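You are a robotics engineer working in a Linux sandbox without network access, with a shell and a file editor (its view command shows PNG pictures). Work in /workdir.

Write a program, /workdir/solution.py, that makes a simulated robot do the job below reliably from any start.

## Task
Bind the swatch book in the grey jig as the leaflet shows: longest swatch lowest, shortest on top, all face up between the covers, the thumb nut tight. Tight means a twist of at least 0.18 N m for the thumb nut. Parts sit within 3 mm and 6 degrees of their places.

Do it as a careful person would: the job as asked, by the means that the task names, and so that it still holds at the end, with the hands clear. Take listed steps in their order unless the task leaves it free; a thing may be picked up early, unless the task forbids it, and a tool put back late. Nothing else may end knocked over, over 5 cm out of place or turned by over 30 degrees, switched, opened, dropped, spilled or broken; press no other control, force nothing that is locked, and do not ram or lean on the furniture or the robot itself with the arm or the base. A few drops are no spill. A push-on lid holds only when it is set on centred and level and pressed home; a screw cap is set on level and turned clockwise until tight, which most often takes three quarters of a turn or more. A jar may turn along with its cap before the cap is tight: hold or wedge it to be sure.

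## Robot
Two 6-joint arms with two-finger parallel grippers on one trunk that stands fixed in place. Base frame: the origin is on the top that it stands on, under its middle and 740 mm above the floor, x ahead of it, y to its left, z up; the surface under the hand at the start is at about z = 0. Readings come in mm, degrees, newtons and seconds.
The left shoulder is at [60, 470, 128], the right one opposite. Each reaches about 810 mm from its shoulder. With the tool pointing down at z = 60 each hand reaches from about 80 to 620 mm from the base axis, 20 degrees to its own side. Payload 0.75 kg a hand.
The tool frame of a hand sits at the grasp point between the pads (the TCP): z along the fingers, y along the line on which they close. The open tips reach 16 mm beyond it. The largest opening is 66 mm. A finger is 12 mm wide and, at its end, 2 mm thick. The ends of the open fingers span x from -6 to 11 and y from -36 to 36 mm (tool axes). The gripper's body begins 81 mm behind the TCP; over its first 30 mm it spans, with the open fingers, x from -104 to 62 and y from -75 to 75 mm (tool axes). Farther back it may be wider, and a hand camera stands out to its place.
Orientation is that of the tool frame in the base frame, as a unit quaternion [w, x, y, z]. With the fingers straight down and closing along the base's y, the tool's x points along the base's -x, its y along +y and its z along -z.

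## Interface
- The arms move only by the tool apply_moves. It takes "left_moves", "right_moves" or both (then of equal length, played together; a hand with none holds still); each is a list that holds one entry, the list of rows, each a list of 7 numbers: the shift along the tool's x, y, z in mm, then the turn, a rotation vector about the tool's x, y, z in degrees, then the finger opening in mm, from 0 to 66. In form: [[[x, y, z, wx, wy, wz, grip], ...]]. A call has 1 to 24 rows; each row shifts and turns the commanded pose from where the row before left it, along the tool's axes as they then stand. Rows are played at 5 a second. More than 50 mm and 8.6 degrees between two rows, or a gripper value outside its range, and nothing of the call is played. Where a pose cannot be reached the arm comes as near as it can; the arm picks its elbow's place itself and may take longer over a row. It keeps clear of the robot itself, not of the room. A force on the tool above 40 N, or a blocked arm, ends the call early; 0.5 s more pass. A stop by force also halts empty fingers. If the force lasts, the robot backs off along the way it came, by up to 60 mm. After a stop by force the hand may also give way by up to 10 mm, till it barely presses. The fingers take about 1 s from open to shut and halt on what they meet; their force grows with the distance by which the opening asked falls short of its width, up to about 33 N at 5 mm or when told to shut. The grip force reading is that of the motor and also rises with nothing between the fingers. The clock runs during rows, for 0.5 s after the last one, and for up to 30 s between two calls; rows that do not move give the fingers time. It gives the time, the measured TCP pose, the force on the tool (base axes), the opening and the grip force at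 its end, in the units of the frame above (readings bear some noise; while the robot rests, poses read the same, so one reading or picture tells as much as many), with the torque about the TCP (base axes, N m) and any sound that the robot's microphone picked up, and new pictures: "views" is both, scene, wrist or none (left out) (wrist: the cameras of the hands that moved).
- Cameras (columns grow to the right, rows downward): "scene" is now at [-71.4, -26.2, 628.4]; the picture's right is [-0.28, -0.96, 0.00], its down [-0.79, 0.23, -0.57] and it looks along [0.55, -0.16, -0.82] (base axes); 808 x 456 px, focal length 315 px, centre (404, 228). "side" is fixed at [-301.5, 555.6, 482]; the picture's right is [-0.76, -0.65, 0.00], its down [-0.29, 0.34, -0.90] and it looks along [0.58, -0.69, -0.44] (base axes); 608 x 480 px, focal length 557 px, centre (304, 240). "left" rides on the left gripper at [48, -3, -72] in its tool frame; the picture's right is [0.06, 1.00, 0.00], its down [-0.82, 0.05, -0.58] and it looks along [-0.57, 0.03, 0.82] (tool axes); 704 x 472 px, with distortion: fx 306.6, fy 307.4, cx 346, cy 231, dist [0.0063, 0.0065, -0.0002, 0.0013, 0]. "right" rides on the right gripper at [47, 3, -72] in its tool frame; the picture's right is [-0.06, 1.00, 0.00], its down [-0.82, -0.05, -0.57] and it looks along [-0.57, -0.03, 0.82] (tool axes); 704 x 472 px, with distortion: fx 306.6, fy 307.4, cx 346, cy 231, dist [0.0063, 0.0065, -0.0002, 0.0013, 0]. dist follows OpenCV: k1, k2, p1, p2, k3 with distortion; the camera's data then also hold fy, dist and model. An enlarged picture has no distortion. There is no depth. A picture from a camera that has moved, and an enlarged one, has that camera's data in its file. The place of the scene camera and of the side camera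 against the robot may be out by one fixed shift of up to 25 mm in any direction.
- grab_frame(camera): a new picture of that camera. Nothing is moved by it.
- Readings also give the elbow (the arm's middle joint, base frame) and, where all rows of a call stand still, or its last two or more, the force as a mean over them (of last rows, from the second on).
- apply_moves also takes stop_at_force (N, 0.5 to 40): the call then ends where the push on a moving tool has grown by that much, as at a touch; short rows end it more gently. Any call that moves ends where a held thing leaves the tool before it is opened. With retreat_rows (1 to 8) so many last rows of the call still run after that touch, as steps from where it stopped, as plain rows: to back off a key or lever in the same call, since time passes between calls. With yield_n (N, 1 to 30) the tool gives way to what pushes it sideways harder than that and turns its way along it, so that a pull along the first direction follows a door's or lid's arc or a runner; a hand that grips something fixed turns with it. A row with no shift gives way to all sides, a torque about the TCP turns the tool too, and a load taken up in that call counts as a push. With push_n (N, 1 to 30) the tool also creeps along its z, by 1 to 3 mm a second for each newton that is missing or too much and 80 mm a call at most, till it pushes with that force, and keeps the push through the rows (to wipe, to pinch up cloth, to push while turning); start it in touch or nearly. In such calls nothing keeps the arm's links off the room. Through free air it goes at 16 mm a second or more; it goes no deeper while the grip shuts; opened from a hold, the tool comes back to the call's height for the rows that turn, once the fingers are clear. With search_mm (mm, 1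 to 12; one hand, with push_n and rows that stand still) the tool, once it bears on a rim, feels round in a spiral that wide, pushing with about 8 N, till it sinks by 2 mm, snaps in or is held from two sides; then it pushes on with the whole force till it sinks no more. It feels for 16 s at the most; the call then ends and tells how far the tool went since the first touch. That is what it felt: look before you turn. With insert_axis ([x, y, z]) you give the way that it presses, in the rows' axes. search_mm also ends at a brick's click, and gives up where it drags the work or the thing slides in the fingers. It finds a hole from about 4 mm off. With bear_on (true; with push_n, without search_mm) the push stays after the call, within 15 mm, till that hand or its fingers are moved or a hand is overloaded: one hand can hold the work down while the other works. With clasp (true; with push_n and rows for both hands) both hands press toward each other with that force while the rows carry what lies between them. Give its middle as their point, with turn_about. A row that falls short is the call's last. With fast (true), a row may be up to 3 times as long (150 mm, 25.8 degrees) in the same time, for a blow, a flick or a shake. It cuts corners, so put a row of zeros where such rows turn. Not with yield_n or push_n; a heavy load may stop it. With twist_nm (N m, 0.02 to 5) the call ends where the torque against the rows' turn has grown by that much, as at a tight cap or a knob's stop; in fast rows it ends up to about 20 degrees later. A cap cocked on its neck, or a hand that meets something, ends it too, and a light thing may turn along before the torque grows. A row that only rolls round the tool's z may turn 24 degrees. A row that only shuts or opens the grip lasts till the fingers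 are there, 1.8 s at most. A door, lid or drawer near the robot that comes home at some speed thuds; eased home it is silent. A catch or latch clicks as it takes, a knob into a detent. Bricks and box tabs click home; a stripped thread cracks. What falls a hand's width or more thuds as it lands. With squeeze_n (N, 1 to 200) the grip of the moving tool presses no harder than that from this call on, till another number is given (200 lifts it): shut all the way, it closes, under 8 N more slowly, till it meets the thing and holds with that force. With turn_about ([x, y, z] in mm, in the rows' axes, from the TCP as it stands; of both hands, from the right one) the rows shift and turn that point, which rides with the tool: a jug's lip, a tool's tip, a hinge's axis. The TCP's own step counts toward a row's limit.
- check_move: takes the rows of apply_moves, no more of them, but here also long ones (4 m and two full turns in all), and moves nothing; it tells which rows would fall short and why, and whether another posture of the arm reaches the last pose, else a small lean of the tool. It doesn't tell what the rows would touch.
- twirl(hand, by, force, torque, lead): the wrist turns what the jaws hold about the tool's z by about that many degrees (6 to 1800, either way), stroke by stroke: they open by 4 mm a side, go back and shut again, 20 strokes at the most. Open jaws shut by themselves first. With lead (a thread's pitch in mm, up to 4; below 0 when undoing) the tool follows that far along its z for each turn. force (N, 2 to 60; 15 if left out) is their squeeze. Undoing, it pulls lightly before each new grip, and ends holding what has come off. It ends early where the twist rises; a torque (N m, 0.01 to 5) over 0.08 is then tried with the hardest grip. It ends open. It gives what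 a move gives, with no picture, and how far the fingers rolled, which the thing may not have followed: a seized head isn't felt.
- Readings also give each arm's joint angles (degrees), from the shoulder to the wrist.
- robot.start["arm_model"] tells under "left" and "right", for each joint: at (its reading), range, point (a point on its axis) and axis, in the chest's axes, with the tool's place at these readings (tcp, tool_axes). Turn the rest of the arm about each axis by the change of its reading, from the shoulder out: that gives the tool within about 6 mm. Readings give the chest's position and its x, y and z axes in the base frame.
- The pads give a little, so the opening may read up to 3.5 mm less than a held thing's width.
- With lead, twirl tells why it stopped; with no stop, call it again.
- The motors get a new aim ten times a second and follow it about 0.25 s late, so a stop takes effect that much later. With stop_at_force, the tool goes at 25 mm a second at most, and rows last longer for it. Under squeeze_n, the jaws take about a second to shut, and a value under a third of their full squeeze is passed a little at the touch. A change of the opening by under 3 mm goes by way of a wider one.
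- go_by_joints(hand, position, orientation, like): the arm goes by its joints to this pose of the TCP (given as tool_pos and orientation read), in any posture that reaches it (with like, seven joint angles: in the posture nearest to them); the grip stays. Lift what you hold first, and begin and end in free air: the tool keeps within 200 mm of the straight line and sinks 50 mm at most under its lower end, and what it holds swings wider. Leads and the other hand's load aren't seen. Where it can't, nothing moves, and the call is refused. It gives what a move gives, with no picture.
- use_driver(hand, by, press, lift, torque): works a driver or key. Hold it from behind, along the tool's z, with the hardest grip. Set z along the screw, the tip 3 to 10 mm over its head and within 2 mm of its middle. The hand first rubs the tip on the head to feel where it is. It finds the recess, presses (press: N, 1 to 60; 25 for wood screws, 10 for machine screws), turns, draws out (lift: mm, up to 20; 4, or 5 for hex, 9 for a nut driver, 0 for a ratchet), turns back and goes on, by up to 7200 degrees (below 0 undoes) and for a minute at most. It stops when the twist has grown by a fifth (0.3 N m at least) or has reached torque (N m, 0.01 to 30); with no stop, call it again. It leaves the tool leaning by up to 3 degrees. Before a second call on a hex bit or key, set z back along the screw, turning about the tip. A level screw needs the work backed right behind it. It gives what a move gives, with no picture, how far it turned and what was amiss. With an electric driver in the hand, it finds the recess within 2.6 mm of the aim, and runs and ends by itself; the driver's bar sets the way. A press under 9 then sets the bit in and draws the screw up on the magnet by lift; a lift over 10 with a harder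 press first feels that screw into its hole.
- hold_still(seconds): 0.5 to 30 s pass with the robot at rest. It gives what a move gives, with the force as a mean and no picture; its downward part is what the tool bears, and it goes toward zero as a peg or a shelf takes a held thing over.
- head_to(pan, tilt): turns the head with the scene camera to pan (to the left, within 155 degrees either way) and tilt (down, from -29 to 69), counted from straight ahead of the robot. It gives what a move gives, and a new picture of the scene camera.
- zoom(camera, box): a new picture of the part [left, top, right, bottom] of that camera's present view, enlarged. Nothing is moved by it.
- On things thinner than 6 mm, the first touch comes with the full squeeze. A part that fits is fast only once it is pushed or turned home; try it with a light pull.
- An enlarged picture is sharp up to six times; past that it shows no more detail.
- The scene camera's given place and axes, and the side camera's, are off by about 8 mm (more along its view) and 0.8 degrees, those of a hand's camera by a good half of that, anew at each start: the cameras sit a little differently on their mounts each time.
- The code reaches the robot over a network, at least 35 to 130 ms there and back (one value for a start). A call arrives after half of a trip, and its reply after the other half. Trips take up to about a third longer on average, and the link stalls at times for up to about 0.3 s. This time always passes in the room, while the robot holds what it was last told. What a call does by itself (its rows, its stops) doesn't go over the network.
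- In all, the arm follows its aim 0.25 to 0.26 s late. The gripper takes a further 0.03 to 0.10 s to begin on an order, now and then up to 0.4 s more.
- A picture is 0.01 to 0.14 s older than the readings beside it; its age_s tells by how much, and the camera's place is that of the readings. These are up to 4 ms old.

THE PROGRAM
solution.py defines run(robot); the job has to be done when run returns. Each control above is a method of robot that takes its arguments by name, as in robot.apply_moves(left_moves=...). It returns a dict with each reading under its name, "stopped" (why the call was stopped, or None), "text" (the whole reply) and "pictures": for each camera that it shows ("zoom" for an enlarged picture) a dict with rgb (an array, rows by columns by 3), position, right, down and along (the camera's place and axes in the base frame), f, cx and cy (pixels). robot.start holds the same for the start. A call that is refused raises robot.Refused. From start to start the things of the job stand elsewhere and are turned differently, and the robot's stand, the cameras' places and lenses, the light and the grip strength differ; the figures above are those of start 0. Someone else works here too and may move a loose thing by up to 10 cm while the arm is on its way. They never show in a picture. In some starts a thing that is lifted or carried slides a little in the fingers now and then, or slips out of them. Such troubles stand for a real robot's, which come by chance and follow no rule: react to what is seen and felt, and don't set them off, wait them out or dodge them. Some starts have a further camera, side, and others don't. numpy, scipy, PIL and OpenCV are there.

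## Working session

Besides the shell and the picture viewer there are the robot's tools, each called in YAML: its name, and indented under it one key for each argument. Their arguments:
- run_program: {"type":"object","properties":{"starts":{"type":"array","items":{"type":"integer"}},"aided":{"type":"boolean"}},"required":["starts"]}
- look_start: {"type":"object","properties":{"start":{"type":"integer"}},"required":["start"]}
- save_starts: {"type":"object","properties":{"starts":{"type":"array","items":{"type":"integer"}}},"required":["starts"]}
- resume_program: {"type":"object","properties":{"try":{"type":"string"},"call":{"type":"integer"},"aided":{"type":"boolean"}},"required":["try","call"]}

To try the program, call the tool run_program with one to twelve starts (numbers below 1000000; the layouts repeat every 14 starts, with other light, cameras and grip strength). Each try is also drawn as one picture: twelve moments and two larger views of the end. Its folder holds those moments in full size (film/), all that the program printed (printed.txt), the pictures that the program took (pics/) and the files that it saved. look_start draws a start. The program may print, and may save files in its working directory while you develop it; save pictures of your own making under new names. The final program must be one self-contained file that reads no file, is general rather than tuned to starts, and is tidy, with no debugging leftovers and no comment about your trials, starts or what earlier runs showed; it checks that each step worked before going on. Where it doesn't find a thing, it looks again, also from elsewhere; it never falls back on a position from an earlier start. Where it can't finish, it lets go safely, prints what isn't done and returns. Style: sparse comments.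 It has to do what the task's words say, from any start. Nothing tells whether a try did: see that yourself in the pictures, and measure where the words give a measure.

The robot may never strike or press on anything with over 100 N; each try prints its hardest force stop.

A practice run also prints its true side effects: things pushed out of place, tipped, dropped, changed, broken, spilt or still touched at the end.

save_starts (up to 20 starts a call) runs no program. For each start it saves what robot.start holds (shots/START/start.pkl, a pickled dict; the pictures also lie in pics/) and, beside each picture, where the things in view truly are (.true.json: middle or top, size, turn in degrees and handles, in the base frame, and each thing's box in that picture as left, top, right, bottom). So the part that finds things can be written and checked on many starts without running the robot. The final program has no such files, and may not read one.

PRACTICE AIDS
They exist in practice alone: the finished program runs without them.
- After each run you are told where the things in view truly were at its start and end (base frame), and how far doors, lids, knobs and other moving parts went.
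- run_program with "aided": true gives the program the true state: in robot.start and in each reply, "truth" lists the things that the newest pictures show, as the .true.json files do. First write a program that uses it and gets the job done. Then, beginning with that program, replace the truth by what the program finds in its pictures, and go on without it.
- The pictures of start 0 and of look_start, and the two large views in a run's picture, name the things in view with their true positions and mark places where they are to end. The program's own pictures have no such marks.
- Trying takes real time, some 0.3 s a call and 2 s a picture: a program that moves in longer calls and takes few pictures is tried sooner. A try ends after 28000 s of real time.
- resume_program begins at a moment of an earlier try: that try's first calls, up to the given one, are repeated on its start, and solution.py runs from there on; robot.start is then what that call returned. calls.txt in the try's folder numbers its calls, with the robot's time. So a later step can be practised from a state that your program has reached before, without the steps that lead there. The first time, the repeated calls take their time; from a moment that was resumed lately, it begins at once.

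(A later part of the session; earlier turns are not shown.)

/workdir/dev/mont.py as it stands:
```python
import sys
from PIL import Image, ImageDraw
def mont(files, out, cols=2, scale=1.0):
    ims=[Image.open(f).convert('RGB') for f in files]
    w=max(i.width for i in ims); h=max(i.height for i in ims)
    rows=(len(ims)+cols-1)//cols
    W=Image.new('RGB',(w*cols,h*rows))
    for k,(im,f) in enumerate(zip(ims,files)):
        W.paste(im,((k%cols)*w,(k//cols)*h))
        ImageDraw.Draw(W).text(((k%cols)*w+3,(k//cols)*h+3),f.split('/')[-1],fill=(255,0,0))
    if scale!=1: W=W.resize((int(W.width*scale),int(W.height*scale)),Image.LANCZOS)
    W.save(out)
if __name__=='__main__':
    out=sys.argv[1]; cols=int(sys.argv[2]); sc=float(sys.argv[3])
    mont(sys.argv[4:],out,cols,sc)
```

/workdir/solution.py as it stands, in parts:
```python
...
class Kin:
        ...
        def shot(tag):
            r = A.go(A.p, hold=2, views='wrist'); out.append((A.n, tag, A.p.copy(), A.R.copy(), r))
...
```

```bash
cd /workdir; cat > dev/vis0.py <<'EOF'
import cv2, json
import numpy as np
from scipy.spatial.transform import Rotation as Rot
np.set_printoptions(precision=2, suppress=True, linewidth=180)

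def frame(R=np.eye(3), p=(0, 0, 0)):
    T = np.eye(4); T[:3, :3] = R; T[:3, 3] = p
    return T
def rotv(v): return Rot.from_rotvec(np.asarray(v, float), degrees=True).as_matrix()
def vrot(R): return Rot.from_matrix(R[:3, :3]).as_rotvec(degrees=True)
def twist(d): return frame(rotv(d[3:]), d[:3])
def untwist(T): return np.r_[T[:3, 3], vrot(T)]
def inv(T): return frame(T[:3, :3].T, -T[:3, :3].T @ T[:3, 3])
def act(T, P): return np.asarray(P, float) @ T[:3, :3].T + T[:3, 3]
def flat(x, y, z, yaw): return frame(rotv([0, 0, yaw]), [x, y, z])
def ortho(M):
    u, _, vt = np.linalg.svd(M); return u @ vt
def tool_of(r, n):
    q = r[n + '_orientation']
    return frame(Rot.from_quat([q[1], q[2], q[3], q[0]]).as_matrix(), r[n + '_tool_pos'])

class Shot:
    def __init__(s, pic):
        s.rgb = pic['rgb']
        s.img = s.rgb.astype(np.float32)
        s.pose = frame(ortho(np.column_stack([pic['right'], pic['down'], pic['along']])), pic['position'])
        s.f = np.array([pic['f'], pic.get('fy', pic['f'])]); s.c = np.array([pic['cx'], pic['cy']]) - 0.5
        s.dist = np.array(pic.get('dist', np.zeros(5)), float)
        s.size = np.array(s.rgb.shape[1::-1])
    def project(s, P):
        z = np.maximum(P[..., 2], 1e-3)
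        x, y = np.clip(P[..., 0] / z, -3, 3), np.clip(P[..., 1] / z, -3, 3)
        k1, k2, p1, p2, _ = s.dist
        r2 = x * x + y * y
        k = 1 + r2 * (k1 + r2 * k2)
        return np.stack([x * k + 2 * p1 * x * y + p2 * (r2 + 2 * x * x), y * k + p1 * (r2 + 2 * y * y) + 2 * p2 * x * y], -1) * s.f + s.c
    def sample(s, uv, img=None):
        img = s.img if img is None else img
        m = uv.reshape(uv.shape[0], -1, 2).astype(np.float32)
        return cv2.remap(img, m[..., 0], m[..., 1], cv2.INTER_LINEAR, borderMode=cv2.BORDER_REPLICATE).reshape(uv.shape[:-1] + img.shape[2:])
    def inside(s, uv, m=3):
        return ((uv > m) & (uv < s.size - 1 - m)).all(-1)

def load(path):
    from PIL import Image
    j = json.load(open(path + '.json')); j['rgb'] = np.array(Image.open(path + '.png').convert('RGB'))
    return j

def draw(shot, uv, out, col=(255, 0, 0), sc=2, img=None, r=1):
    if img is None: img = cv2.resize(shot.rgb, None, fx=sc, fy=sc, interpolation=cv2.INTER_CUBIC)
    for u in uv:
        if np.abs(u).max() < 5000: cv2.circle(img, tuple(int(round(((x + .5) * sc - .5) * 16)) for x in u), r * 16, col, -1, cv2.LINE_AA, 4)
    if out: cv2.imwrite(out, img[..., ::-1])
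    return img
EOF
cat > dev/t1.py <<'EOF'
import sys; sys.path.insert(0,'dev')
from vis0 import *
import pickle
from scipy.optimize import least_squares
G=dict(bw=54.6,bx0=-191,bx1=37,bz=9.6,ww=36,wx=23.5,wz=61,wf=-11,rw=18,rz=19,sy=45.3,sx0=-180,sx1=26.6,sr=4.)
def line(a,b,step=4,trim=2):
    a,b=np.array(a,float),np.array(b,float); L=np.linalg.norm(b-a)
    t=np.linspace(trim/L,1-trim/L,max(2,int(round(L/step))))
    return a+t[:,None]*(b-a),np.tile((b-a)/L,(len(t),1))
def jig(g):
    bw,x0,x1,bz,ww,wx,wz,wf,rw,rz=[g[k] for k in 'bw bx0 bx1 bz ww wx wz wf rw rz'.split()]
    def ln(a,b,n):
        a,b=np.array(a,float),np.array(b,float); t=np.linspace(.04,.96,n)
        return a+t[:,None]*(b-a),np.tile((b-a)/np.linalg.norm(b-a),(n,1))
    S=[ln((x0,-bw,bz),(x1,-bw,bz),40),ln((x1,-bw,bz),(x1,bw,bz),30),ln((x1,bw,bz),(x0,bw,bz),40),ln((x0,bw,bz),(x0,-bw,bz),20),
       ln((wf,-ww,wz),(wx,-ww,wz),12),ln((wx,-ww,wz),(wx,ww,wz),24),ln((wx,ww,wz),(wf,ww,wz),12)]
    return np.vstack([s[0] for s in S]),np.vstack([s[1] for s in S]),np.concatenate([[i]*len(s[0]) for i,s in enumerate(S)])
def geom(shot,T,P,Tn):
    uv=shot.project(act(T,P)); t=shot.project(act(T,P+.2*Tn))-uv; t/=np.linalg.norm(t,axis=1)[:,None]
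    return uv,np.stack([-t[:,1],t[:,0]],1),t
def jac(shot,T,P,uv,n):
    return np.stack([((shot.project(act(T@twist(.05*e),P))-uv)*n).sum(1)/.05 for e in np.eye(6)],1)
def profile(shot,uv,n,t,reach):
    s=np.arange(-reach,reach+.1,.5)
    pts=uv[:,None,None]+s[None,:,None,None]*n[:,None,None]+np.arange(-2,3)[None,None,:,None]*t[:,None,None]
    return s,shot.sample(pts).mean(2)
def fit(shot,T,P,Tn,sig,reaches=(30,14,6,3)):
    rng=np.random.default_rng(0)
    for reach in reaches:
        uv,n,t=geom(shot,T,P,Tn); J=jac(shot,T,P,uv,n)
        s,C=profile(shot,uv,n,t,reach+3)
        g=C.mean(2); d=np.zeros_like(g); d[:,2:-2]=g[:,4:]-g[:,:-4]
        inn=np.roll(g,5,1)
        S=np.clip(d/40,0,1)*np.clip((inn-48)/10,0,1)*np.clip((150-inn)/30,0,1); ok=shot.inside(uv); S[~ok]=0
        if reach>6:
            mu,cov=np.zeros(6),np.diag(np.array(sig)**2.)*(reach/30)**2
            for w in (8,6,4,3,2,2):
                B=cv2.GaussianBlur(S,(0,1),w*reach/15,sigmaY=1e-3)
                H=rng.multivariate_normal(mu,cov,1500)
                ix=np.clip(np.round((H@J.T-s[0])*2).astype(int),0,len(s)-1)
                sc=B[np.arange(len(P)),ix].sum(1); E=H[np.argsort(-sc)[:80]]
                mu,cov=E.mean(0),np.cov(E.T)*1.3
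            T=T@twist(mu); continue
        k=np.argmax(d*(S>0.05)*np.exp(-.5*(s/reach)**2),1).clip(1,len(s)-2); i=np.arange(len(P))
        a,b,c=d[i,k-1],d[i,k],d[i,k+1]
        off=s[k]+.5*np.clip(.5*(a-c)/np.minimum(a-2*b+c,-1e-6),-1,1); w0=(S[i,k]>.6)*1.
        x=np.zeros(6)
        for sc in (3,2,1.2,1,1):
            r=off-J@x; w=w0*np.clip(1-(r/sc)**2,0,1)**2
            x=np.linalg.solve(J.T@(w[:,None]*J)/.1+np.diag(1/np.array(sig)**2.),J.T@(w*off)/.1)
        T=T@twist(x)
    return T,w>.2,uv+off[:,None]*n,n
if __name__=='__main__':
    run=sys.argv[1]
    o=pickle.load(open(f'runs/{run}/out.pkl','rb'))
    Tj=flat(376.93,0,0,0)
    P,Tn,gid=jig(G)
    res=[]
    for k,(n,tag,p,R,r) in enumerate(o):
        sh=Shot(r['pictures'][n]); T0=inv(sh.pose)@Tj
        T,ok,uv,nn=fit(sh,T0,P,Tn,[8,8,6,2,2,2])
        true=Tj@inv(T)
        print(k,n,tag.ljust(14),ok.sum(),np.bincount(gid[ok],minlength=7),'dp',true[:3,3]-sh.pose[:3,3],'drot',vrot(true@inv(sh.pose)),'jig',(sh.pose@T)[:3,3]-Tj[:3,3],'q',r[n+'_joint angles'])
        im=draw(sh,sh.project(act(T,P)),None,(255,255,0)); draw(sh,uv[ok],f'pics/f{k}.png',img=im)
        res.append((n,tag,sh.pose,T,ok,uv,nn))
    pickle.dump(res,open(f'runs/{run}_fit.pkl','wb'))
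EOF
python3 dev/t1.py 005_start3; python3 dev/mont.py pics/a.png 3 0.4 pics/f{0,12,14,15,16,17,19,21,37}.png
```

```text
0 left [30, 0, 0]     114 [35  2 29  0 12 24 12] dp [-3.69  0.48  0.97] drot [-0.   -0.99 -0.62] jig [ 0.43  1.21 -3.64] q [66.1, 35.5, 0.0, 59.6, -0.3, 85.8, 65.6]
1 left [-30, 0, 0]    114 [34  3 29  0 12 24 12] dp [-3.59  0.44  0.95] drot [ 0.01 -1.02 -0.59] jig [ 0.11  1.12 -3.71] q [66.0, 33.6, 0.0, 61.0, -0.3, 85.5, 66.1]
2 left [0, 30, 0]     114 [34  2 30  0 12 24 12] dp [-3.76  0.74  0.96] drot [-0.01 -1.03 -0.59] jig [ 0.25  0.88 -3.75] q [65.9, 33.5, 0.0, 61.2, -0.3, 85.4, 65.7]
3 left [0, -30, 0]    114 [34  3 29  0 12 24 12] dp [-3.55  0.73  0.9 ] drot [ 0.01 -0.97 -0.61] jig [ 0.35  0.88 -3.53] q [66.0, 34.8, 0.0, 60.7, -0.3, 85.5, 66.0]
4 left [0, 0, 30]     114 [34  3 29  0 12 24 12] dp [-3.67  0.92  0.89] drot [-0.03 -1.01 -0.62] jig [ 0.31  0.86 -3.6 ] q [66.0, 34.4, 0.0, 60.7, -0.3, 85.4, 66.0]
5 left [0, 0, -20]    116 [35  2 31  0 12 24 12] dp [-3.63  0.86  1.03] drot [-0.02 -0.98 -0.62] jig [ 0.49  0.89 -3.7 ] q [66.0, 34.4, 0.0, 62.1, -0.3, 84.9, 66.0]
6 left r[8, 0, 0]     117 [35  3 31  0 12 24 12] dp [-3.94  0.6   0.96] drot [-0.   -0.99 -0.61] jig [ 0.69  1.09 -3.65] q [66.2, 34.9, 0.0, 60.5, -0.5, 85.6, 66.0]
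7 left r[-8, 0, 0]    112 [34  2 28  0 12 24 12] dp [-3.57  0.73  0.96] drot [-0.02 -1.01 -0.61] jig [ 0.13  1.   -3.69] q [65.8, 33.2, 0.0, 61.6, -0.3, 85.3, 65.8]
8 left r[0, 8, 0]     116 [34  3 31  0 12 24 12] dp [-3.58  0.57  0.9 ] drot [-0.   -1.   -0.61] jig [ 0.27  1.07 -3.6 ] q [65.9, 34.9, 0.0, 60.4, -0.3, 85.7, 65.5]
9 left r[0, -8, 0]    115 [35  3 29  0 12 24 12] dp [-3.47  0.74  0.82] drot [-0.04 -1.   -0.6 ] jig [ 0.03  1.03 -3.57] q [66.2, 33.4, 0.0, 61.2, -0.4, 85.5, 66.0]
10 left r[0, 0, 8]     116 [35  3 30  0 12 24 12] dp [-3.46  0.57  1.03] drot [ 0.01 -1.   -0.61] jig [ 0.02  1.06 -3.78] q [66.1, 33.5, 0.0, 61.1, -0.4, 85.5, 66.4]
11 left r[0, 0, -8]    115 [35  3 29  0 12 24 12] dp [-3.36  0.4   0.93] drot [ 0.03 -1.01 -0.6 ] jig [-0.12  1.14 -3.71] q [66.1, 33.5, 0.0, 61.1, -0.3, 85.6, 65.4]
12 left v              127 [40  4 35  0 12 24 12] dp [-3.93  0.81  1.08] drot [-0.1  -0.93 -0.75] jig [ 1.17  1.86 -4.05] q [68.9, 32.9, 0.0, 67.6, -0.3, 80.3, 68.5]
13 left v              102 [29  0 25  0 12 24 12] dp [-3.63  0.4   0.91] drot [ 0.1  -0.92 -0.61] jig [ 0.79  0.66 -2.95] q [62.9, 37.1, 0.0, 58.6, -0.3, 84.4, 63.0]
14 left v              90 [23  0 21  0 10 24 12] dp [-3.35  0.1   0.77] drot [ 0.16 -0.93 -0.54] jig [ 0.5   0.3  -2.34] q [60.1, 41.2, 0.0, 51.6, -0.2, 87.4, 60.1]
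15 left v              114 [35  4 31  0 10 24 10] dp [-3.33  0.57  0.42] drot [-0.01 -1.09 -0.32] jig [-1.3   0.32 -3.33] q [65.9, 35.4, 0.0, 48.9, -0.2, 97.3, 65.4]
16 left v              127 [39  1 37  9  8 24  9] dp [-4.16 -0.44 -0.53] drot [ 0.21 -1.12  0.12] jig [-1.   -0.77 -2.  ] q [59.6, 45.2, 0.0, 30.8, 18.2, 113.2, 65.1]
17 left v              68 [20 26 21  0  0  0  1] dp [-34.7   -0.84   0.03] drot [ 0.15 -1.11 -0.3 ] jig [30.49  1.   -2.71] q [59.2, 38.3, 0.0, 51.2, 10.0, 91.5, 89.0]
18 left v              91 [40  0 19  0  8 24  0] dp [-2.36  0.42  0.25] drot [ 0.32 -0.95 -0.13] jig [-1.28 -1.42 -1.95] q [61.0, 47.7, 0.0, 32.2, 5.2, 108.7, 32.5]
19 left v              99 [40  0 25  6 12 16  0] dp [-1.63  0.5   0.53] drot [ 0.43 -0.79  0.07] jig [-1.52 -2.33 -1.58] q [61.0, 56.5, 0.0, 13.9, 2.3, 119.3, 14.1]
20 left v              106 [40  0 25 17  4 13  7] dp [-2.62 -1.98  1.06] drot [ 0.04 -1.3  -0.49] jig [-2.61  2.4  -2.55] q [59.4, 31.8, 0.0, 61.5, 6.1, 79.7, 140.5]
21 right [30, 0, 0]     109 [29  2 30  0 12 24 12] dp [-7.22  4.89 -4.93] drot [ 0.98 -2.95  1.06] jig [ -2.42 -10.89  -2.91] q [66.0, 35.0, 0.0, 60.5, -0.2, 85.5, 65.7]
22 right [-30, 0, 0]    112 [30  3 31  0 12 24 12] dp [-7.34  4.86 -5.07] drot [ 1.   -2.97  1.06] jig [ -2.73 -11.06  -2.85] q [65.9, 33.6, 0.0, 61.3, -0.3, 85.1, 66.2]
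23 right [0, 30, 0]     114 [31  2 33  0 12 24 12] dp [-7.48  4.76 -5.01] drot [ 1.02 -2.99  1.07] jig [ -2.19 -10.93  -2.96] q [66.1, 34.8, 0.0, 61.1, -0.3, 85.0, 66.2]
24 right [0, -30, 0]    114 [30  3 33  0 12 24 12] dp [-6.88  4.59 -5.02] drot [ 1.04 -2.94  1.05] jig [ -3.1  -10.93  -2.89] q [65.8, 32.7, 0.0, 62.5, -0.3, 84.8, 65.6]
25 right [0, 0, 30]     112 [30  3 31  0 12 24 12] dp [-7.17  4.89 -5.28] drot [ 1.   -2.97  1.  ] jig [ -3.12 -11.01  -2.57] q [65.8, 33.3, 0.0, 60.9, -0.3, 85.3, 65.8]
26 right [0, 0, -20]    112 [30  3 31  0 12 24 12] dp [-7.11  4.92 -5.  ] drot [ 0.99 -2.97  1.06] jig [ -2.78 -11.05  -2.88] q [65.9, 34.0, 0.0, 61.3, -0.3, 85.2, 65.8]
27 right r[8, 0, 0]     116 [31  3 34  0 12 24 12] dp [-7.2   4.88 -5.03] drot [ 0.98 -3.    1.  ] jig [ -3.03 -10.88  -2.97] q [65.8, 33.5, 0.0, 61.1, 0.1, 85.7, 65.6]
28 right r[-8, 0, 0]    117 [33  2 34  0 12 24 12] dp [-7.44  4.79 -5.  ] drot [ 1.01 -2.95  1.06] jig [ -2.26 -10.9   -2.86] q [66.3, 35.2, 0.0, 59.9, -0.5, 85.9, 66.2]
29 right r[0, 8, 0]     115 [32  2 33  0 12 24 12] dp [-7.35  4.97 -5.23] drot [ 0.94 -2.96  1.05] jig [ -2.29 -10.8   -2.57] q [65.8, 35.0, 0.0, 60.5, 0.1, 85.5, 65.5]
30 right r[0, -8, 0]    115 [31  3 33  0 12 24 12] dp [-7.04  4.78 -5.37] drot [ 0.98 -2.95  1.02] jig [ -3.05 -10.88  -2.6 ] q [66.1, 33.5, 0.0, 61.2, -0.1, 85.5, 65.9]
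31 right r[0, 0, 8]     115 [31  3 33  0 12 24 12] dp [-7.02  4.82 -5.19] drot [ 1.01 -2.95  1.03] jig [ -3.02 -11.05  -2.75] q [66.0, 33.6, 0.0, 61.1, -0.1, 85.6, 65.6]
32 right r[0, 0, -8]    115 [31  3 33  0 12 24 12] dp [-7.28  4.9  -5.08] drot [ 0.98 -2.97  1.03] jig [ -2.86 -11.02  -2.92] q [66.0, 33.6, 0.0, 61.0, -0.2, 85.7, 66.3]
33 right v              95 [32  0 35  2  9  9  8] dp [-17.4    4.49  -4.87] drot [ 1.17 -2.84  1.28] jig [  9.04 -12.2   -4.6 ] q [68.9, 32.9, 0.0, 68.1, -0.2, 80.2, 68.9]
34 right v              83 [28  0 31  0  0 24  0] dp [-45.79  -5.06  -4.9 ] drot [ 4.05 -3.11  1.  ] jig [ 36.34 -10.03  -3.8 ] q [62.9, 37.0, 0.0, 58.8, -0.1, 84.5, 63.2]
35 right v              93 [22  1 23  0 12 24 11] dp [-6.38  5.06 -5.11] drot [ 0.59 -2.92  0.91] jig [-2.43 -8.34  0.3 ] q [60.0, 41.2, 0.0, 51.7, -0.1, 87.5, 60.4]
36 right v              106 [28  4 28  0 11 24 11] dp [-7.26  5.04 -5.87] drot [ 0.99 -3.15  0.58] jig [ -5.99 -10.72  -2.4 ] q [65.9, 35.2, 0.0, 49.3, -0.1, 97.1, 65.8]
37 right v              144 [40  3 40 20  9 24  8] dp [-9.2   5.75 -8.14] drot [ 0.67 -3.03 -0.5 ] jig [-4.47 -7.66  1.39] q [59.6, 46.0, 0.0, 29.3, 18.3, 114.2, 65.4]
38 right v              87 [18  0 38  0  0 22  9] dp [-6.96  5.38 -6.26] drot [ 0.62 -2.93  0.13] jig [-3.96 -7.94  0.7 ] q [60.8, 48.5, 0.0, 31.5, 5.3, 108.8, 32.7]
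39 right v              107 [38  2 20  2 12 24  9] dp [-8.15  5.37 -6.34] drot [ 0.54 -3.33  0.46] jig [-4.08 -8.16  0.39] q [59.4, 38.4, 0.0, 51.3, 9.8, 91.6, 89.2]
40 right v              85 [21  0 39  0  0 19  6] dp [-6.67  7.23 -6.06] drot [ 0.48 -2.84 -0.26] jig [-4.44 -8.7   1.44] q [60.0, 56.6, 0.0, 13.9, 3.9, 119.0, 23.0]
41 right v              105 [27  0 40 15  6 14  3] dp [-7.72  6.52 -2.64] drot [ 0.53 -3.4   0.79] jig [-5.66 -9.31 -0.36] q [59.4, 31.6, 0.0, 61.7, 4.9, 79.0, 149.5]
```

View /workdir/pics/a.png

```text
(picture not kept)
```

```bash
cd /workdir; ls . dev runs; python3 dev/t1.py 005_start17 | cut -c1-190
```

```text
.:
dev
pics
runs
shots
solution.py
start0

dev:
ba0.py
base0.py
kin0.py
mont.py
t1.py
vis0.py

runs:
002_start3
003_start3
003_start5
004_start3
005_start17
005_start3
005_start3_fit.pkl
0 left [30, 0, 0]     97 [26  2 21  0 12 24 12] dp [-10.74  -4.66   4.45] drot [ 0.1  -1.55 -0.46] jig [ 5.55  5.64 -8.87] q [66.1, 34.1, 0.0, 61.9, -0.3, 84.8, 65.9]
1 left [-30, 0, 0]    103 [27  3 25  0 12 24 12] dp [-10.5   -4.69   4.61] drot [ 0.07 -1.58 -0.44] jig [ 4.96  5.68 -9.08] q [65.9, 32.9, 0.0, 62.1, -0.4, 84.9, 66.2]
2 left [0, 30, 0]     105 [29  3 25  0 12 24 12] dp [-10.49  -4.58   4.53] drot [ 0.06 -1.55 -0.44] jig [ 5.1   5.61 -8.89] q [65.8, 32.8, 0.0, 62.3, -0.4, 84.8, 65.7]
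3 left [0, -30, 0]    103 [27  2 26  0 12 24 12] dp [-10.58  -4.84   4.53] drot [ 0.11 -1.56 -0.45] jig [ 5.33  5.75 -9.01] q [66.2, 34.3, 0.0, 61.5, -0.4, 85.0, 66.4]
4 left [0, 0, 30]     98 [25  2 23  0 12 24 12] dp [-10.81  -5.1    4.35] drot [ 0.16 -1.59 -0.43] jig [ 5.24  5.77 -8.91] q [66.2, 34.3, 0.0, 60.0, -0.4, 85.8, 66.4]
5 left [0, 0, -20]    100 [24  2 26  0 12 24 12] dp [-10.59  -5.08   4.36] drot [ 0.19 -1.57 -0.44] jig [ 5.24  5.72 -8.89] q [66.2, 34.3, 0.0, 61.1, -0.4, 85.1, 66.4]
6 left r[8, 0, 0]     99 [24  2 25  0 12 24 12] dp [-10.66  -4.94   4.46] drot [ 0.14 -1.55 -0.45] jig [ 5.44  5.75 -8.92] q [66.3, 34.9, 0.0, 60.5, -0.6, 85.5, 66.3]
7 left r[-8, 0, 0]    100 [27  2 23  0 12 24 12] dp [-10.65  -4.77   4.32] drot [ 0.1  -1.58 -0.42] jig [ 5.1   5.6  -8.79] q [66.0, 33.5, 0.0, 61.1, -0.3, 85.4, 65.7]
8 left r[0, 8, 0]     101 [25  2 26  0 12 24 12] dp [-10.56  -4.58   4.51] drot [ 0.09 -1.55 -0.45] jig [ 5.33  5.53 -8.88] q [65.9, 34.7, 0.0, 60.7, -0.1, 85.5, 65.4]
9 left r[0, -8, 0]    98 [24  3 23  0 12 24 12] dp [-10.42  -4.74   4.52] drot [ 0.07 -1.55 -0.43] jig [ 4.98  5.72 -8.94] q [66.2, 33.1, 0.0, 61.6, -0.6, 85.2, 66.3]
10 left r[0, 0, 8]     105 [28  2 27  0 12 24 12] dp [-10.61  -4.82   4.37] drot [ 0.11 -1.56 -0.44] jig [ 5.12  5.67 -8.82] q [66.1, 33.3, 0.0, 61.4, -0.2, 84.8, 66.2]
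11 left r[0, 0, -8]    99 [25  3 23  0 12 24 12] dp [-10.8   -4.64   4.25] drot [ 0.09 -1.6  -0.43] jig [ 5.18  5.56 -8.81] q [66.0, 33.4, 0.0, 61.3, -0.1, 85.1, 65.5]
12 left v              116 [30  4 28  6 12 24 12] dp [-8.16 -4.65  5.08] drot [ 0.09 -1.14 -0.57] jig [ 4.74  6.22 -8.81] q [68.8, 32.4, 0.0, 68.9, -0.2, 79.2, 68.5]
13 left v              89 [20  1 20  0 12 24 12] dp [-10.29  -4.96   4.48] drot [ 0.21 -1.49 -0.44] jig [ 5.61  5.3  -7.89] q [62.6, 36.7, 0.0, 59.4, -0.1, 83.8, 62.8]
14 left v              63 [15  0 11  0  7 21  9] dp [-9.8  -4.99  4.51] drot [ 0.3  -1.43 -0.35] jig [ 5.31  4.68 -7.04] q [59.9, 40.9, 0.0, 51.8, 0.1, 87.2, 60.1]
15 left v              105 [32  3 25  0 10 24 11] dp [-10.9   -5.12   3.76] drot [ 0.15 -1.77 -0.19] jig [ 3.27  5.03 -8.8 ] q [66.1, 34.4, 0.0, 50.6, 0.0, 96.4, 65.7]
16 left v              131 [40  0 32 20  8 24  7] dp [-10.42  -5.66   4.88] drot [ 0.29 -1.82  0.17] jig [ 1.81  3.88 -9.2 ] q [59.6, 44.8, 0.0, 31.4, 18.4, 113.0, 65.3]
17 left v              64 [21 21 22  0  0  0  0] dp [-36.95  -7.61   4.65] drot [ 0.34 -1.47 -0.2 ] jig [31.28  6.82 -8.38] q [59.2, 37.5, 0.0, 52.6, 9.9, 90.8, 88.7]
18 left v              89 [33  0 16  0  8 24  8] dp [-11.76  -1.67   4.96] drot [ 0.22 -1.77  0.09] jig [ 4.72  0.62 -8.47] q [60.9, 47.5, 0.0, 32.4, 5.3, 108.7, 32.6]
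19 left v              90 [39  1 15  7 12 16  0] dp [-10.26   1.03   5.73] drot [ 0.15 -1.41  0.18] jig [ 4.62 -1.93 -8.03] q [60.9, 55.5, 0.0, 17.2, 2.2, 117.3, 13.9]
20 left v              102 [40  1 20 20  2 15  4] dp [ 2.75 -7.39  6.23] drot [ 0.19 -1.03 -0.38] jig [-7.03  7.04 -7.44] q [59.1, 31.4, 0.0, 62.2, 6.5, 79.0, 139.9]
21 right [30, 0, 0]     108 [26  3 31  0 12 24 12] dp [-15.5    8.67   3.97] drot [ 0.52 -3.06  1.13] jig [  4.82 -13.63 -12.46] q [65.9, 35.3, 0.0, 59.6, -0.1, 86.1, 65.7]
22 right [-30, 0, 0]    110 [25  3 34  0 12 24 12] dp [-15.23   8.16   4.2 ] drot [ 0.55 -3.04  1.14] jig [  4.36 -13.33 -12.75] q [65.8, 33.4, 0.0, 61.7, -0.2, 85.2, 66.2]
23 right [0, 30, 0]     90 [18  2 22  0 12 24 12] dp [-15.23   8.46   3.97] drot [ 0.58 -2.97  1.18] jig [  4.98 -13.79 -12.37] q [66.2, 34.9, 0.0, 60.8, -0.2, 85.4, 66.4]
24 right [0, -30, 0]    106 [24  2 32  0 12 24 12] dp [-15.16   8.3    3.94] drot [ 0.57 -3.04  1.14] jig [  4.36 -13.48 -12.42] q [65.8, 34.0, 0.0, 60.9, -0.2, 85.3, 65.8]
25 right [0, 0, 30]     98 [21  2 27  0 12 24 12] dp [-15.2    8.51   3.9 ] drot [ 0.55 -3.04  1.11] jig [  4.26 -13.56 -12.34] q [65.8, 34.1, 0.0, 60.3, -0.2, 85.7, 65.8]
26 right [0, 0, -20]    105 [23  2 32  0 12 24 12] dp [-15.46   8.19   4.14] drot [ 0.59 -3.04  1.16] jig [  4.87 -13.51 -12.65] q [65.8, 34.2, 0.0, 61.3, -0.2, 85.5, 65.8]
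27 right r[8, 0, 0]     100 [20  2 30  0 12 24 12] dp [-15.14   8.14   3.93] drot [ 0.56 -3.04  1.12] jig [  4.3  -13.27 -12.34] q [65.5, 33.6, 0.0, 61.3, 0.0, 85.2, 65.7]
28 right r[-8, 0, 0]    81 [12  1 20  0 12 24 12] dp [-15.12   8.18   4.02] drot [ 0.68 -2.96  1.2 ] jig [  4.88 -13.88 -12.3 ] q [66.1, 34.9, 0.0, 60.6, -0.3, 85.6, 66.2]
29 right r[0, 8, 0]     104 [24  2 30  0 12 24 12] dp [-15.24   8.58   3.99] drot [ 0.5  -3.02  1.16] jig [  4.77 -13.54 -12.35] q [65.6, 34.9, 0.0, 60.6, -0.1, 85.4, 65.7]
30 right r[0, -8, 0]    105 [24  2 31  0 12 24 12] dp [-15.39   8.16   4.06] drot [ 0.55 -3.08  1.13] jig [  4.3  -13.35 -12.77] q [66.0, 33.6, 0.0, 61.1, -0.1, 85.5, 66.1]
31 right r[0, 0, 8]     92 [16  2 26  0 12 24 12] dp [-15.26   8.16   3.96] drot [ 0.57 -3.04  1.15] jig [  4.36 -13.46 -12.51] q [66.0, 33.7, 0.0, 61.0, -0.2, 85.2, 65.4]
32 right r[0, 0, -8]    109 [24  3 34  0 12 24 12] dp [-15.34   8.31   3.87] drot [ 0.53 -3.03  1.13] jig [  4.42 -13.4  -12.39] q [66.0, 33.9, 0.0, 60.7, -0.2, 85.4, 66.2]
33 right v              109 [20  2 25 14 12 24 12] dp [-12.65   7.98   4.54] drot [ 0.78 -2.53  1.37] jig [  4.64 -14.89 -12.76] q [68.9, 32.6, 0.0, 68.3, -0.2, 80.0, 68.7]
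34 right v              82 [13  2 19  0 12 24 12] dp [-14.63   8.38   4.27] drot [ 0.4  -2.97  1.19] jig [  5.05 -12.38 -11.06] q [62.8, 37.4, 0.0, 58.5, -0.1, 84.2, 63.1]
35 right v              52 [11  0 14  0  4 15  8] dp [-14.15   8.15   3.92] drot [ 0.28 -3.    1.1 ] jig [  4.56 -10.93  -9.08] q [59.8, 41.9, 0.0, 50.6, 0.0, 87.7, 60.1]
36 right v              101 [20  3 33  0 11 24 10] dp [-15.45   9.08   3.22] drot [ 0.5  -3.22  0.68] jig [  1.43 -13.11 -12.03] q [65.6, 35.1, 0.0, 49.7, 0.0, 96.7, 65.4]
37 right v              119 [25  3 35 20  5 24  7] dp [-13.93   9.77   2.97] drot [ 0.18 -3.18 -0.27] jig [ -1.01  -9.97 -10.31] q [59.4, 45.7, 0.0, 30.2, 18.3, 113.6, 65.1]
38 right v              80 [13  1 36  0  0 21  9] dp [-13.28   6.01   4.07] drot [ 0.2  -2.84  0.38] jig [ 2.6  -7.53 -9.67] q [60.9, 49.4, 0.0, 31.3, 5.2, 108.8, 32.6]
39 right v              80 [23  0 19  5 10 23  0] dp [-11.36  10.96   3.97] drot [ 0.25 -3.16  0.6 ] jig [ -0.98 -13.05  -9.92] q [59.5, 38.1, 0.0, 51.8, 9.6, 91.3, 89.2]
40 right v              60 [13 21 25  0  0  0  1] dp [-38.05   6.87   4.43] drot [ 0.12 -2.98 -0.12] jig [ 25.8   -7.11 -10.72] q [59.9, 56.9, 0.0, 13.1, 3.9, 119.4, 22.8]
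41 right v              94 [16  5 39 16  0 16  2] dp [-1.42 11.3   7.33] drot [ 0.46 -2.42  0.94] jig [ -8.86 -13.97  -9.12] q [59.3, 31.6, 0.0, 61.6, 5.0, 79.1, 149.6]
```

```bash
cd /workdir; python3 -c "
import pickle,numpy as np
np.set_printoptions(precision=2,suppress=True,linewidth=200,sign=' ',floatmode='fixed')
for run in ('003_start3','003_start5'):
  rec=pickle.load(open(f'runs/{run}/rec.pkl','rb'))
  for arm in ('left','right'):
    rr=[r for r in rec if r[0]==arm]
    E=np.array([r[4]-r[2] for r in rr]); Q=np.array([r[2] for r in rr])
    up=list(range(4,9))+list(range(31,41)); dn=list(range(15,25))
    print(run,arm,'q0',Q[0]);print('  fwd',E[up].mean(0),E[up].std(0)); print('  back',E[dn].mean(0),E[dn].std(0))
    print(np.corrcoef(E[up].T)[2])
rr=[r for r in rec if r[0]=='left']
for r in rr[:41]: print(r[4]-rr[0][2], r[4]-r[2], np.array(r[6]), np.array(r[7]))
"
```

```text
003_start3 left q0 [ 62.93  36.97  51.54   0.04  91.52  62.88]
  fwd [-0.13 -0.22  0.03 -0.48  0.11 -0.16] [ 0.10  0.17  0.28  0.13  0.21  0.08]
  back [ 0.27  1.34 -0.57 -0.05  0.29  0.23] [ 0.06  0.14  0.16  0.10  0.19  0.06]
[-0.49 -0.92  1.00  0.45 -0.87 -0.35]
003_start3 right q0 [ 62.92  36.96  51.56   0.03  91.51  62.88]
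  fwd [-0.20  0.14 -0.42 -0.40  0.44 -0.35] [ 0.06  0.18  0.27  0.12  0.22  0.07]
  back [ 0.32  1.67 -0.98  0.04  0.68  0.18] [ 0.06  0.19  0.37  0.06  0.28  0.09]
[-0.17 -0.89  1.00  0.02 -0.87  0.26]
003_start5 left q0 [ 62.93  36.96  51.50   0.04  91.57  62.89]
  fwd [-0.31 -0.42  0.47 -0.32 -0.11 -0.17] [ 0.09  0.19  0.30  0.13  0.25  0.09]
  back [ 0.33  1.05 -0.14  0.12 -0.12  0.28] [ 0.06  0.13  0.17  0.17  0.20  0.12]
[ 0.02 -0.94  1.00 -0.21 -0.85  0.07]
003_start5 right q0 [ 62.93  36.96  51.49   0.04  91.57  62.89]
  fwd [-0.31  0.04 -0.05 -0.52  0.21 -0.16] [ 0.07  0.16  0.20  0.10  0.18  0.10]
  back [ 0.29  1.67 -0.88 -0.12  0.47  0.23] [ 0.08  0.12  0.18  0.18  0.19  0.11]
[ 0.10 -0.93  1.00 -0.28 -0.90  0.10]
[-0.13 -0.66  1.30 -0.04 -0.47 -0.19] [-0.13 -0.66  1.30 -0.04 -0.47 -0.19] [-3.90  7.10 -2.50] [-0.07  0.01 -0.08]
[ 0.07 -0.46  0.90 -0.04 -0.27  0.21] [-0.18 -0.71  1.15 -0.29 -0.52 -0.04] [-2.80  6.90 -1.60] [ 0.00  0.03 -0.06]
[ 0.37 -0.16  0.50  0.06  0.23  0.41] [-0.13 -0.66  1.00 -0.44 -0.27 -0.09] [-3.50  8.10 -2.10] [-0.02 -0.05 -0.06]
[ 0.47 -0.06  0.40  0.36  0.23  0.61] [-0.28 -0.81  1.15 -0.39 -0.52 -0.14] [-4.00  7.90 -2.40] [ 0.01 -0.04 -0.05]
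[ 0.77  0.24  0.10  0.36  0.53  0.91] [-0.23 -0.76  1.10 -0.64 -0.47 -0.09] [-3.50  8.20 -2.60] [-0.01 -0.02 -0.03]
[ 0.77  0.44 -0.20  1.16  0.73  1.01] [-0.48 -0.81  1.05 -0.09 -0.52 -0.24] [-4.00  7.90 -2.00] [ 0.01 -0.04 -0.05]
[ 1.17  1.04 -0.80  1.26  1.33  1.21] [-0.33 -0.46  0.70 -0.24 -0.17 -0.29] [-3.60  7.90 -2.30] [-0.02 -0.03 -0.05]
[ 1.57  1.34 -1.40  1.26  1.93  1.51] [-0.18 -0.41  0.35 -0.49  0.18 -0.24] [-3.40  9.90 -1.60] [ 0.02 -0.06 -0.05]
[ 1.67  1.44 -1.40  1.66  1.73  1.71] [-0.33 -0.56  0.60 -0.34 -0.27 -0.29] [-1.80  6.20 -0.10] [ 0.06  0.02 -0.02]
[ 1.67  1.44 -1.40  1.66  1.93  1.71] [-0.08 -0.31  0.35 -0.09  0.18 -0.04] [-3.70  7.20 -1.70] [-0.03 -0.09 -0.02]
[ 1.67  1.44 -1.50  1.66  1.83  1.71] [ 0.17 -0.06  0.00  0.16  0.33  0.21] [-3.20  5.40 -1.90] [-0.07  0.02  0.07]
[ 1.67  1.44 -1.50  1.26  1.53  1.51] [ 0.42  0.19 -0.25  0.01  0.28  0.26] [-1.00  0.10  0.10] [ 0.05  0.04  0.07]
[ 1.37  1.44 -1.50  0.86  1.33  1.21] [ 0.37  0.44 -0.50 -0.14  0.33  0.21] [ 0.10 -3.70  1.30] [ 0.00  0.06  0.06]
[ 1.07  1.44 -1.50  0.76  1.23  0.91] [ 0.32  0.69 -0.75  0.01  0.48  0.16] [ 1.20 -4.30  0.90] [ 0.04  0.07  0.03]
[ 0.87  1.44 -1.30  0.36  0.73  0.81] [ 0.37  0.94 -0.80 -0.14  0.23  0.31] [ 2.70 -7.20  2.70] [-0.02  0.07  0.07]
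[ 0.57  1.24 -0.40  0.16 -0.07  0.41] [ 0.32  0.99 -0.15 -0.09 -0.32  0.16] [  4.10 -10.60   0.90] [ 0.00  0.05  0.07]
[ 0.27  1.24 -0.30  0.16 -0.07  0.01] [ 0.27  1.24 -0.30  0.16 -0.07  0.01] [ 4.00 -8.80 -0.20] [-0.05  0.05  0.06]
[ 0.17  0.74  0.20 -0.34 -0.47  0.01] [ 0.42  0.99 -0.05 -0.09 -0.22  0.26] [  4.60 -10.00   1.50] [ 0.03  0.06 -0.01]
[-0.23  0.64  0.20 -0.34 -0.57 -0.09] [ 0.27  1.14 -0.30  0.16 -0.07  0.41] [ 3.40 -8.60  0.50] [-0.06  0.03  0.06]
[-0.53  0.44  0.30 -0.34 -0.67 -0.49] [ 0.22  1.19 -0.45  0.41  0.08  0.26] [ 3.30 -7.70  0.40] [-0.09  0.00  0.05]
[-0.63 -0.16  1.10 -0.84 -1.37 -0.59] [ 0.37  0.84  0.10  0.16 -0.37  0.41] [ 3.90 -8.50  1.70] [-0.01  0.04  0.05]
[-0.83 -0.16  1.10 -1.14 -0.97 -0.89] [ 0.42  1.09 -0.15  0.11  0.28  0.36] [ 0.20 -1.70 -1.90] [-0.08 -0.01  0.07]
[-1.13 -0.56  1.50 -1.64 -1.77 -1.19] [ 0.37  0.94  0.00 -0.14 -0.27  0.31] [ 4.40 -8.30  1.80] [ 0.04 -0.05  0.03]
[-1.43 -0.86  1.80 -1.64 -2.07 -1.39] [ 0.32  0.89  0.05  0.11 -0.32  0.36] [ 4.70 -8.80  1.70] [ 0.05  0.06  0.08]
[-1.73 -0.86  1.80 -1.64 -1.97 -1.79] [ 0.27  1.14 -0.20  0.36  0.03  0.21] [ 1.90 -5.50  0.60] [-0.06  0.05  0.07]
[-1.73 -0.86  1.80 -1.64 -1.97 -1.79] [ 0.02  0.89  0.05  0.11 -0.22 -0.04] [ 3.10 -6.30 -0.10] [ 0.03  0.06 -0.01]
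[-1.73 -0.96  1.60 -1.64 -1.27 -1.79] [-0.23  0.54  0.10 -0.14  0.23 -0.29] [-2.10  5.40 -3.00] [-0.04  0.00 -0.08]
[-1.63 -0.96  1.40 -1.54 -1.37 -1.59] [-0.38  0.29  0.15 -0.29 -0.12 -0.34] [ 2.00 -2.00 -0.10] [ 0.05  0.00 -0.07]
[-1.33 -0.96  1.30 -1.34 -0.87 -1.29] [-0.33  0.04  0.30 -0.34  0.13 -0.29] [-2.40  6.40 -2.30] [ 0.00 -0.06 -0.06]
[-1.03 -0.96  1.10 -1.24 -0.77 -0.99] [-0.28 -0.21  0.35 -0.49 -0.02 -0.24] [-2.20  4.30 -1.50] [ 0.06 -0.04 -0.04]
[-0.73 -0.96  0.90 -0.84 -0.67 -0.69] [-0.23 -0.46  0.40 -0.34 -0.17 -0.19] [-1.00  3.20 -0.90] [ 0.10 -0.01 -0.06]
[-0.63 -0.46  0.30 -0.44  0.03 -0.39] [-0.38 -0.21  0.05 -0.19  0.28 -0.14] [-4.20  7.50 -2.10] [ 0.00 -0.08 -0.06]
[-0.13 -0.36  0.30 -0.34 -0.17 -0.09] [-0.13 -0.36  0.30 -0.34 -0.17 -0.09] [-2.40  5.50 -1.60] [-0.02 -0.02  0.00]
[-0.13  0.04  0.00  0.06  0.43 -0.09] [-0.38 -0.21  0.25 -0.19  0.18 -0.34] [-3.40  8.70 -2.70] [ 0.00 -0.08 -0.06]
[ 0.27  0.14 -0.10  0.06  0.43  0.41] [-0.23 -0.36  0.40 -0.44 -0.07 -0.09] [-4.00  7.80 -2.10] [ 0.05 -0.08 -0.09]
[ 0.47  0.24 -0.20  0.46  0.43  0.61] [-0.28 -0.51  0.55 -0.29 -0.32 -0.14] [-3.20  8.70 -1.40] [-0.03 -0.06 -0.06]
[ 0.67  0.44 -0.40  0.66  0.73  0.91] [-0.33 -0.56  0.60 -0.34 -0.27 -0.09] [-3.50  7.10 -1.20] [ 0.03 -0.02 -0.08]
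[ 0.87  1.04 -0.90  1.06  1.33  1.11] [-0.38 -0.21  0.35 -0.19  0.08 -0.14] [-2.60 10.00 -3.10] [-0.03 -0.04 -0.04]
[ 1.27  1.04 -1.00  1.06  1.23  1.51] [-0.23 -0.46  0.50 -0.44 -0.27  0.01] [-2.20  5.10 -1.50] [ 0.02 -0.03 -0.04]
[ 1.37  1.64 -1.70  1.46  2.03  1.51] [-0.38 -0.11  0.05 -0.29  0.28 -0.24] [-4.60  8.90 -3.40] [-0.04 -0.08  0.00]
[ 1.57  1.64 -1.80  1.66  1.83  1.81] [-0.43 -0.36  0.20 -0.34 -0.17 -0.19] [-0.20  2.60  0.60] [ 0.07 -0.05 -0.03]
```

save_starts:
  starts: [14,15,16,17,18,19,20,21,22,23,24,25,26,27,30,44,58,1003,50007,700011]

```text
shots/14: start.pkl, pics/000_scene.true.json, pics/000_right.true.json, pics/000_left.true.json, pics/000_side.true.json
shots/15: start.pkl, pics/000_scene.true.json, pics/000_right.true.json, pics/000_left.true.json, pics/000_side.true.json
shots/16: start.pkl, pics/000_scene.true.json, pics/000_right.true.json, pics/000_left.true.json, pics/000_side.true.json
shots/17: start.pkl, pics/000_scene.true.json, pics/000_right.true.json, pics/000_left.true.json, pics/000_side.true.json
shots/18: start.pkl, pics/000_scene.true.json, pics/000_right.true.json, pics/000_left.true.json, pics/000_side.true.json
shots/19: start.pkl, pics/000_scene.true.json, pics/000_right.true.json, pics/000_left.true.json, pics/000_side.true.json
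shots/20: start.pkl, pics/000_scene.true.json, pics/000_right.true.json, pics/000_left.true.json, pics/000_side.true.json
shots/21: start.pkl, pics/000_scene.true.json, pics/000_right.true.json, pics/000_left.true.json, pics/000_side.true.json
shots/22: start.pkl, pics/000_scene.true.json, pics/000_right.true.json, pics/000_left.true.json, pics/000_side.true.json
shots/23: start.pkl, pics/000_scene.true.json, pics/000_right.true.json, pics/000_left.true.json, pics/000_side.true.json
shots/24: start.pkl, pics/000_scene.true.json, pics/000_right.true.json, pics/000_left.true.json, pics/000_side.true.json
shots/25: start.pkl, pics/000_scene.true.json, pics/000_right.true.json, pics/000_left.true.json, pics/000_side.true.json
shots/26: start.pkl, pics/000_scene.true.json, pics/000_right.true.json, pics/000_left.true.json, pics/000_side.true.json
shots/27: start.pkl, pics/000_scene.true.json, pics/000_right.true.json, pics/000_left.true.json, pics/000_side.true.json
shots/30: start.pkl, pics/000_scene.true.json, pics/000_right.true.json, pics/000_left.true.json, pics/000_side.true.json
shots/44: start.pkl, pics/000_scene.true.json, pics/000_right.true.json, pics/000_left.true.json, pics/000_side.true.json
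shots/58: start.pkl, pics/000_scene.true.json, pics/000_right.true.json, pics/000_left.true.json, pics/000_side.true.json
shots/1003: start.pkl, pics/000_scene.true.json, pics/000_right.true.json, pics/000_left.true.json, pics/000_side.true.json
shots/50007: start.pkl, pics/000_scene.true.json, pics/000_right.true.json, pics/000_left.true.json, pics/000_side.true.json
shots/700011: start.pkl, pics/000_scene.true.json, pics/000_right.true.json, pics/000_left.true.json, pics/000_side.true.json
```

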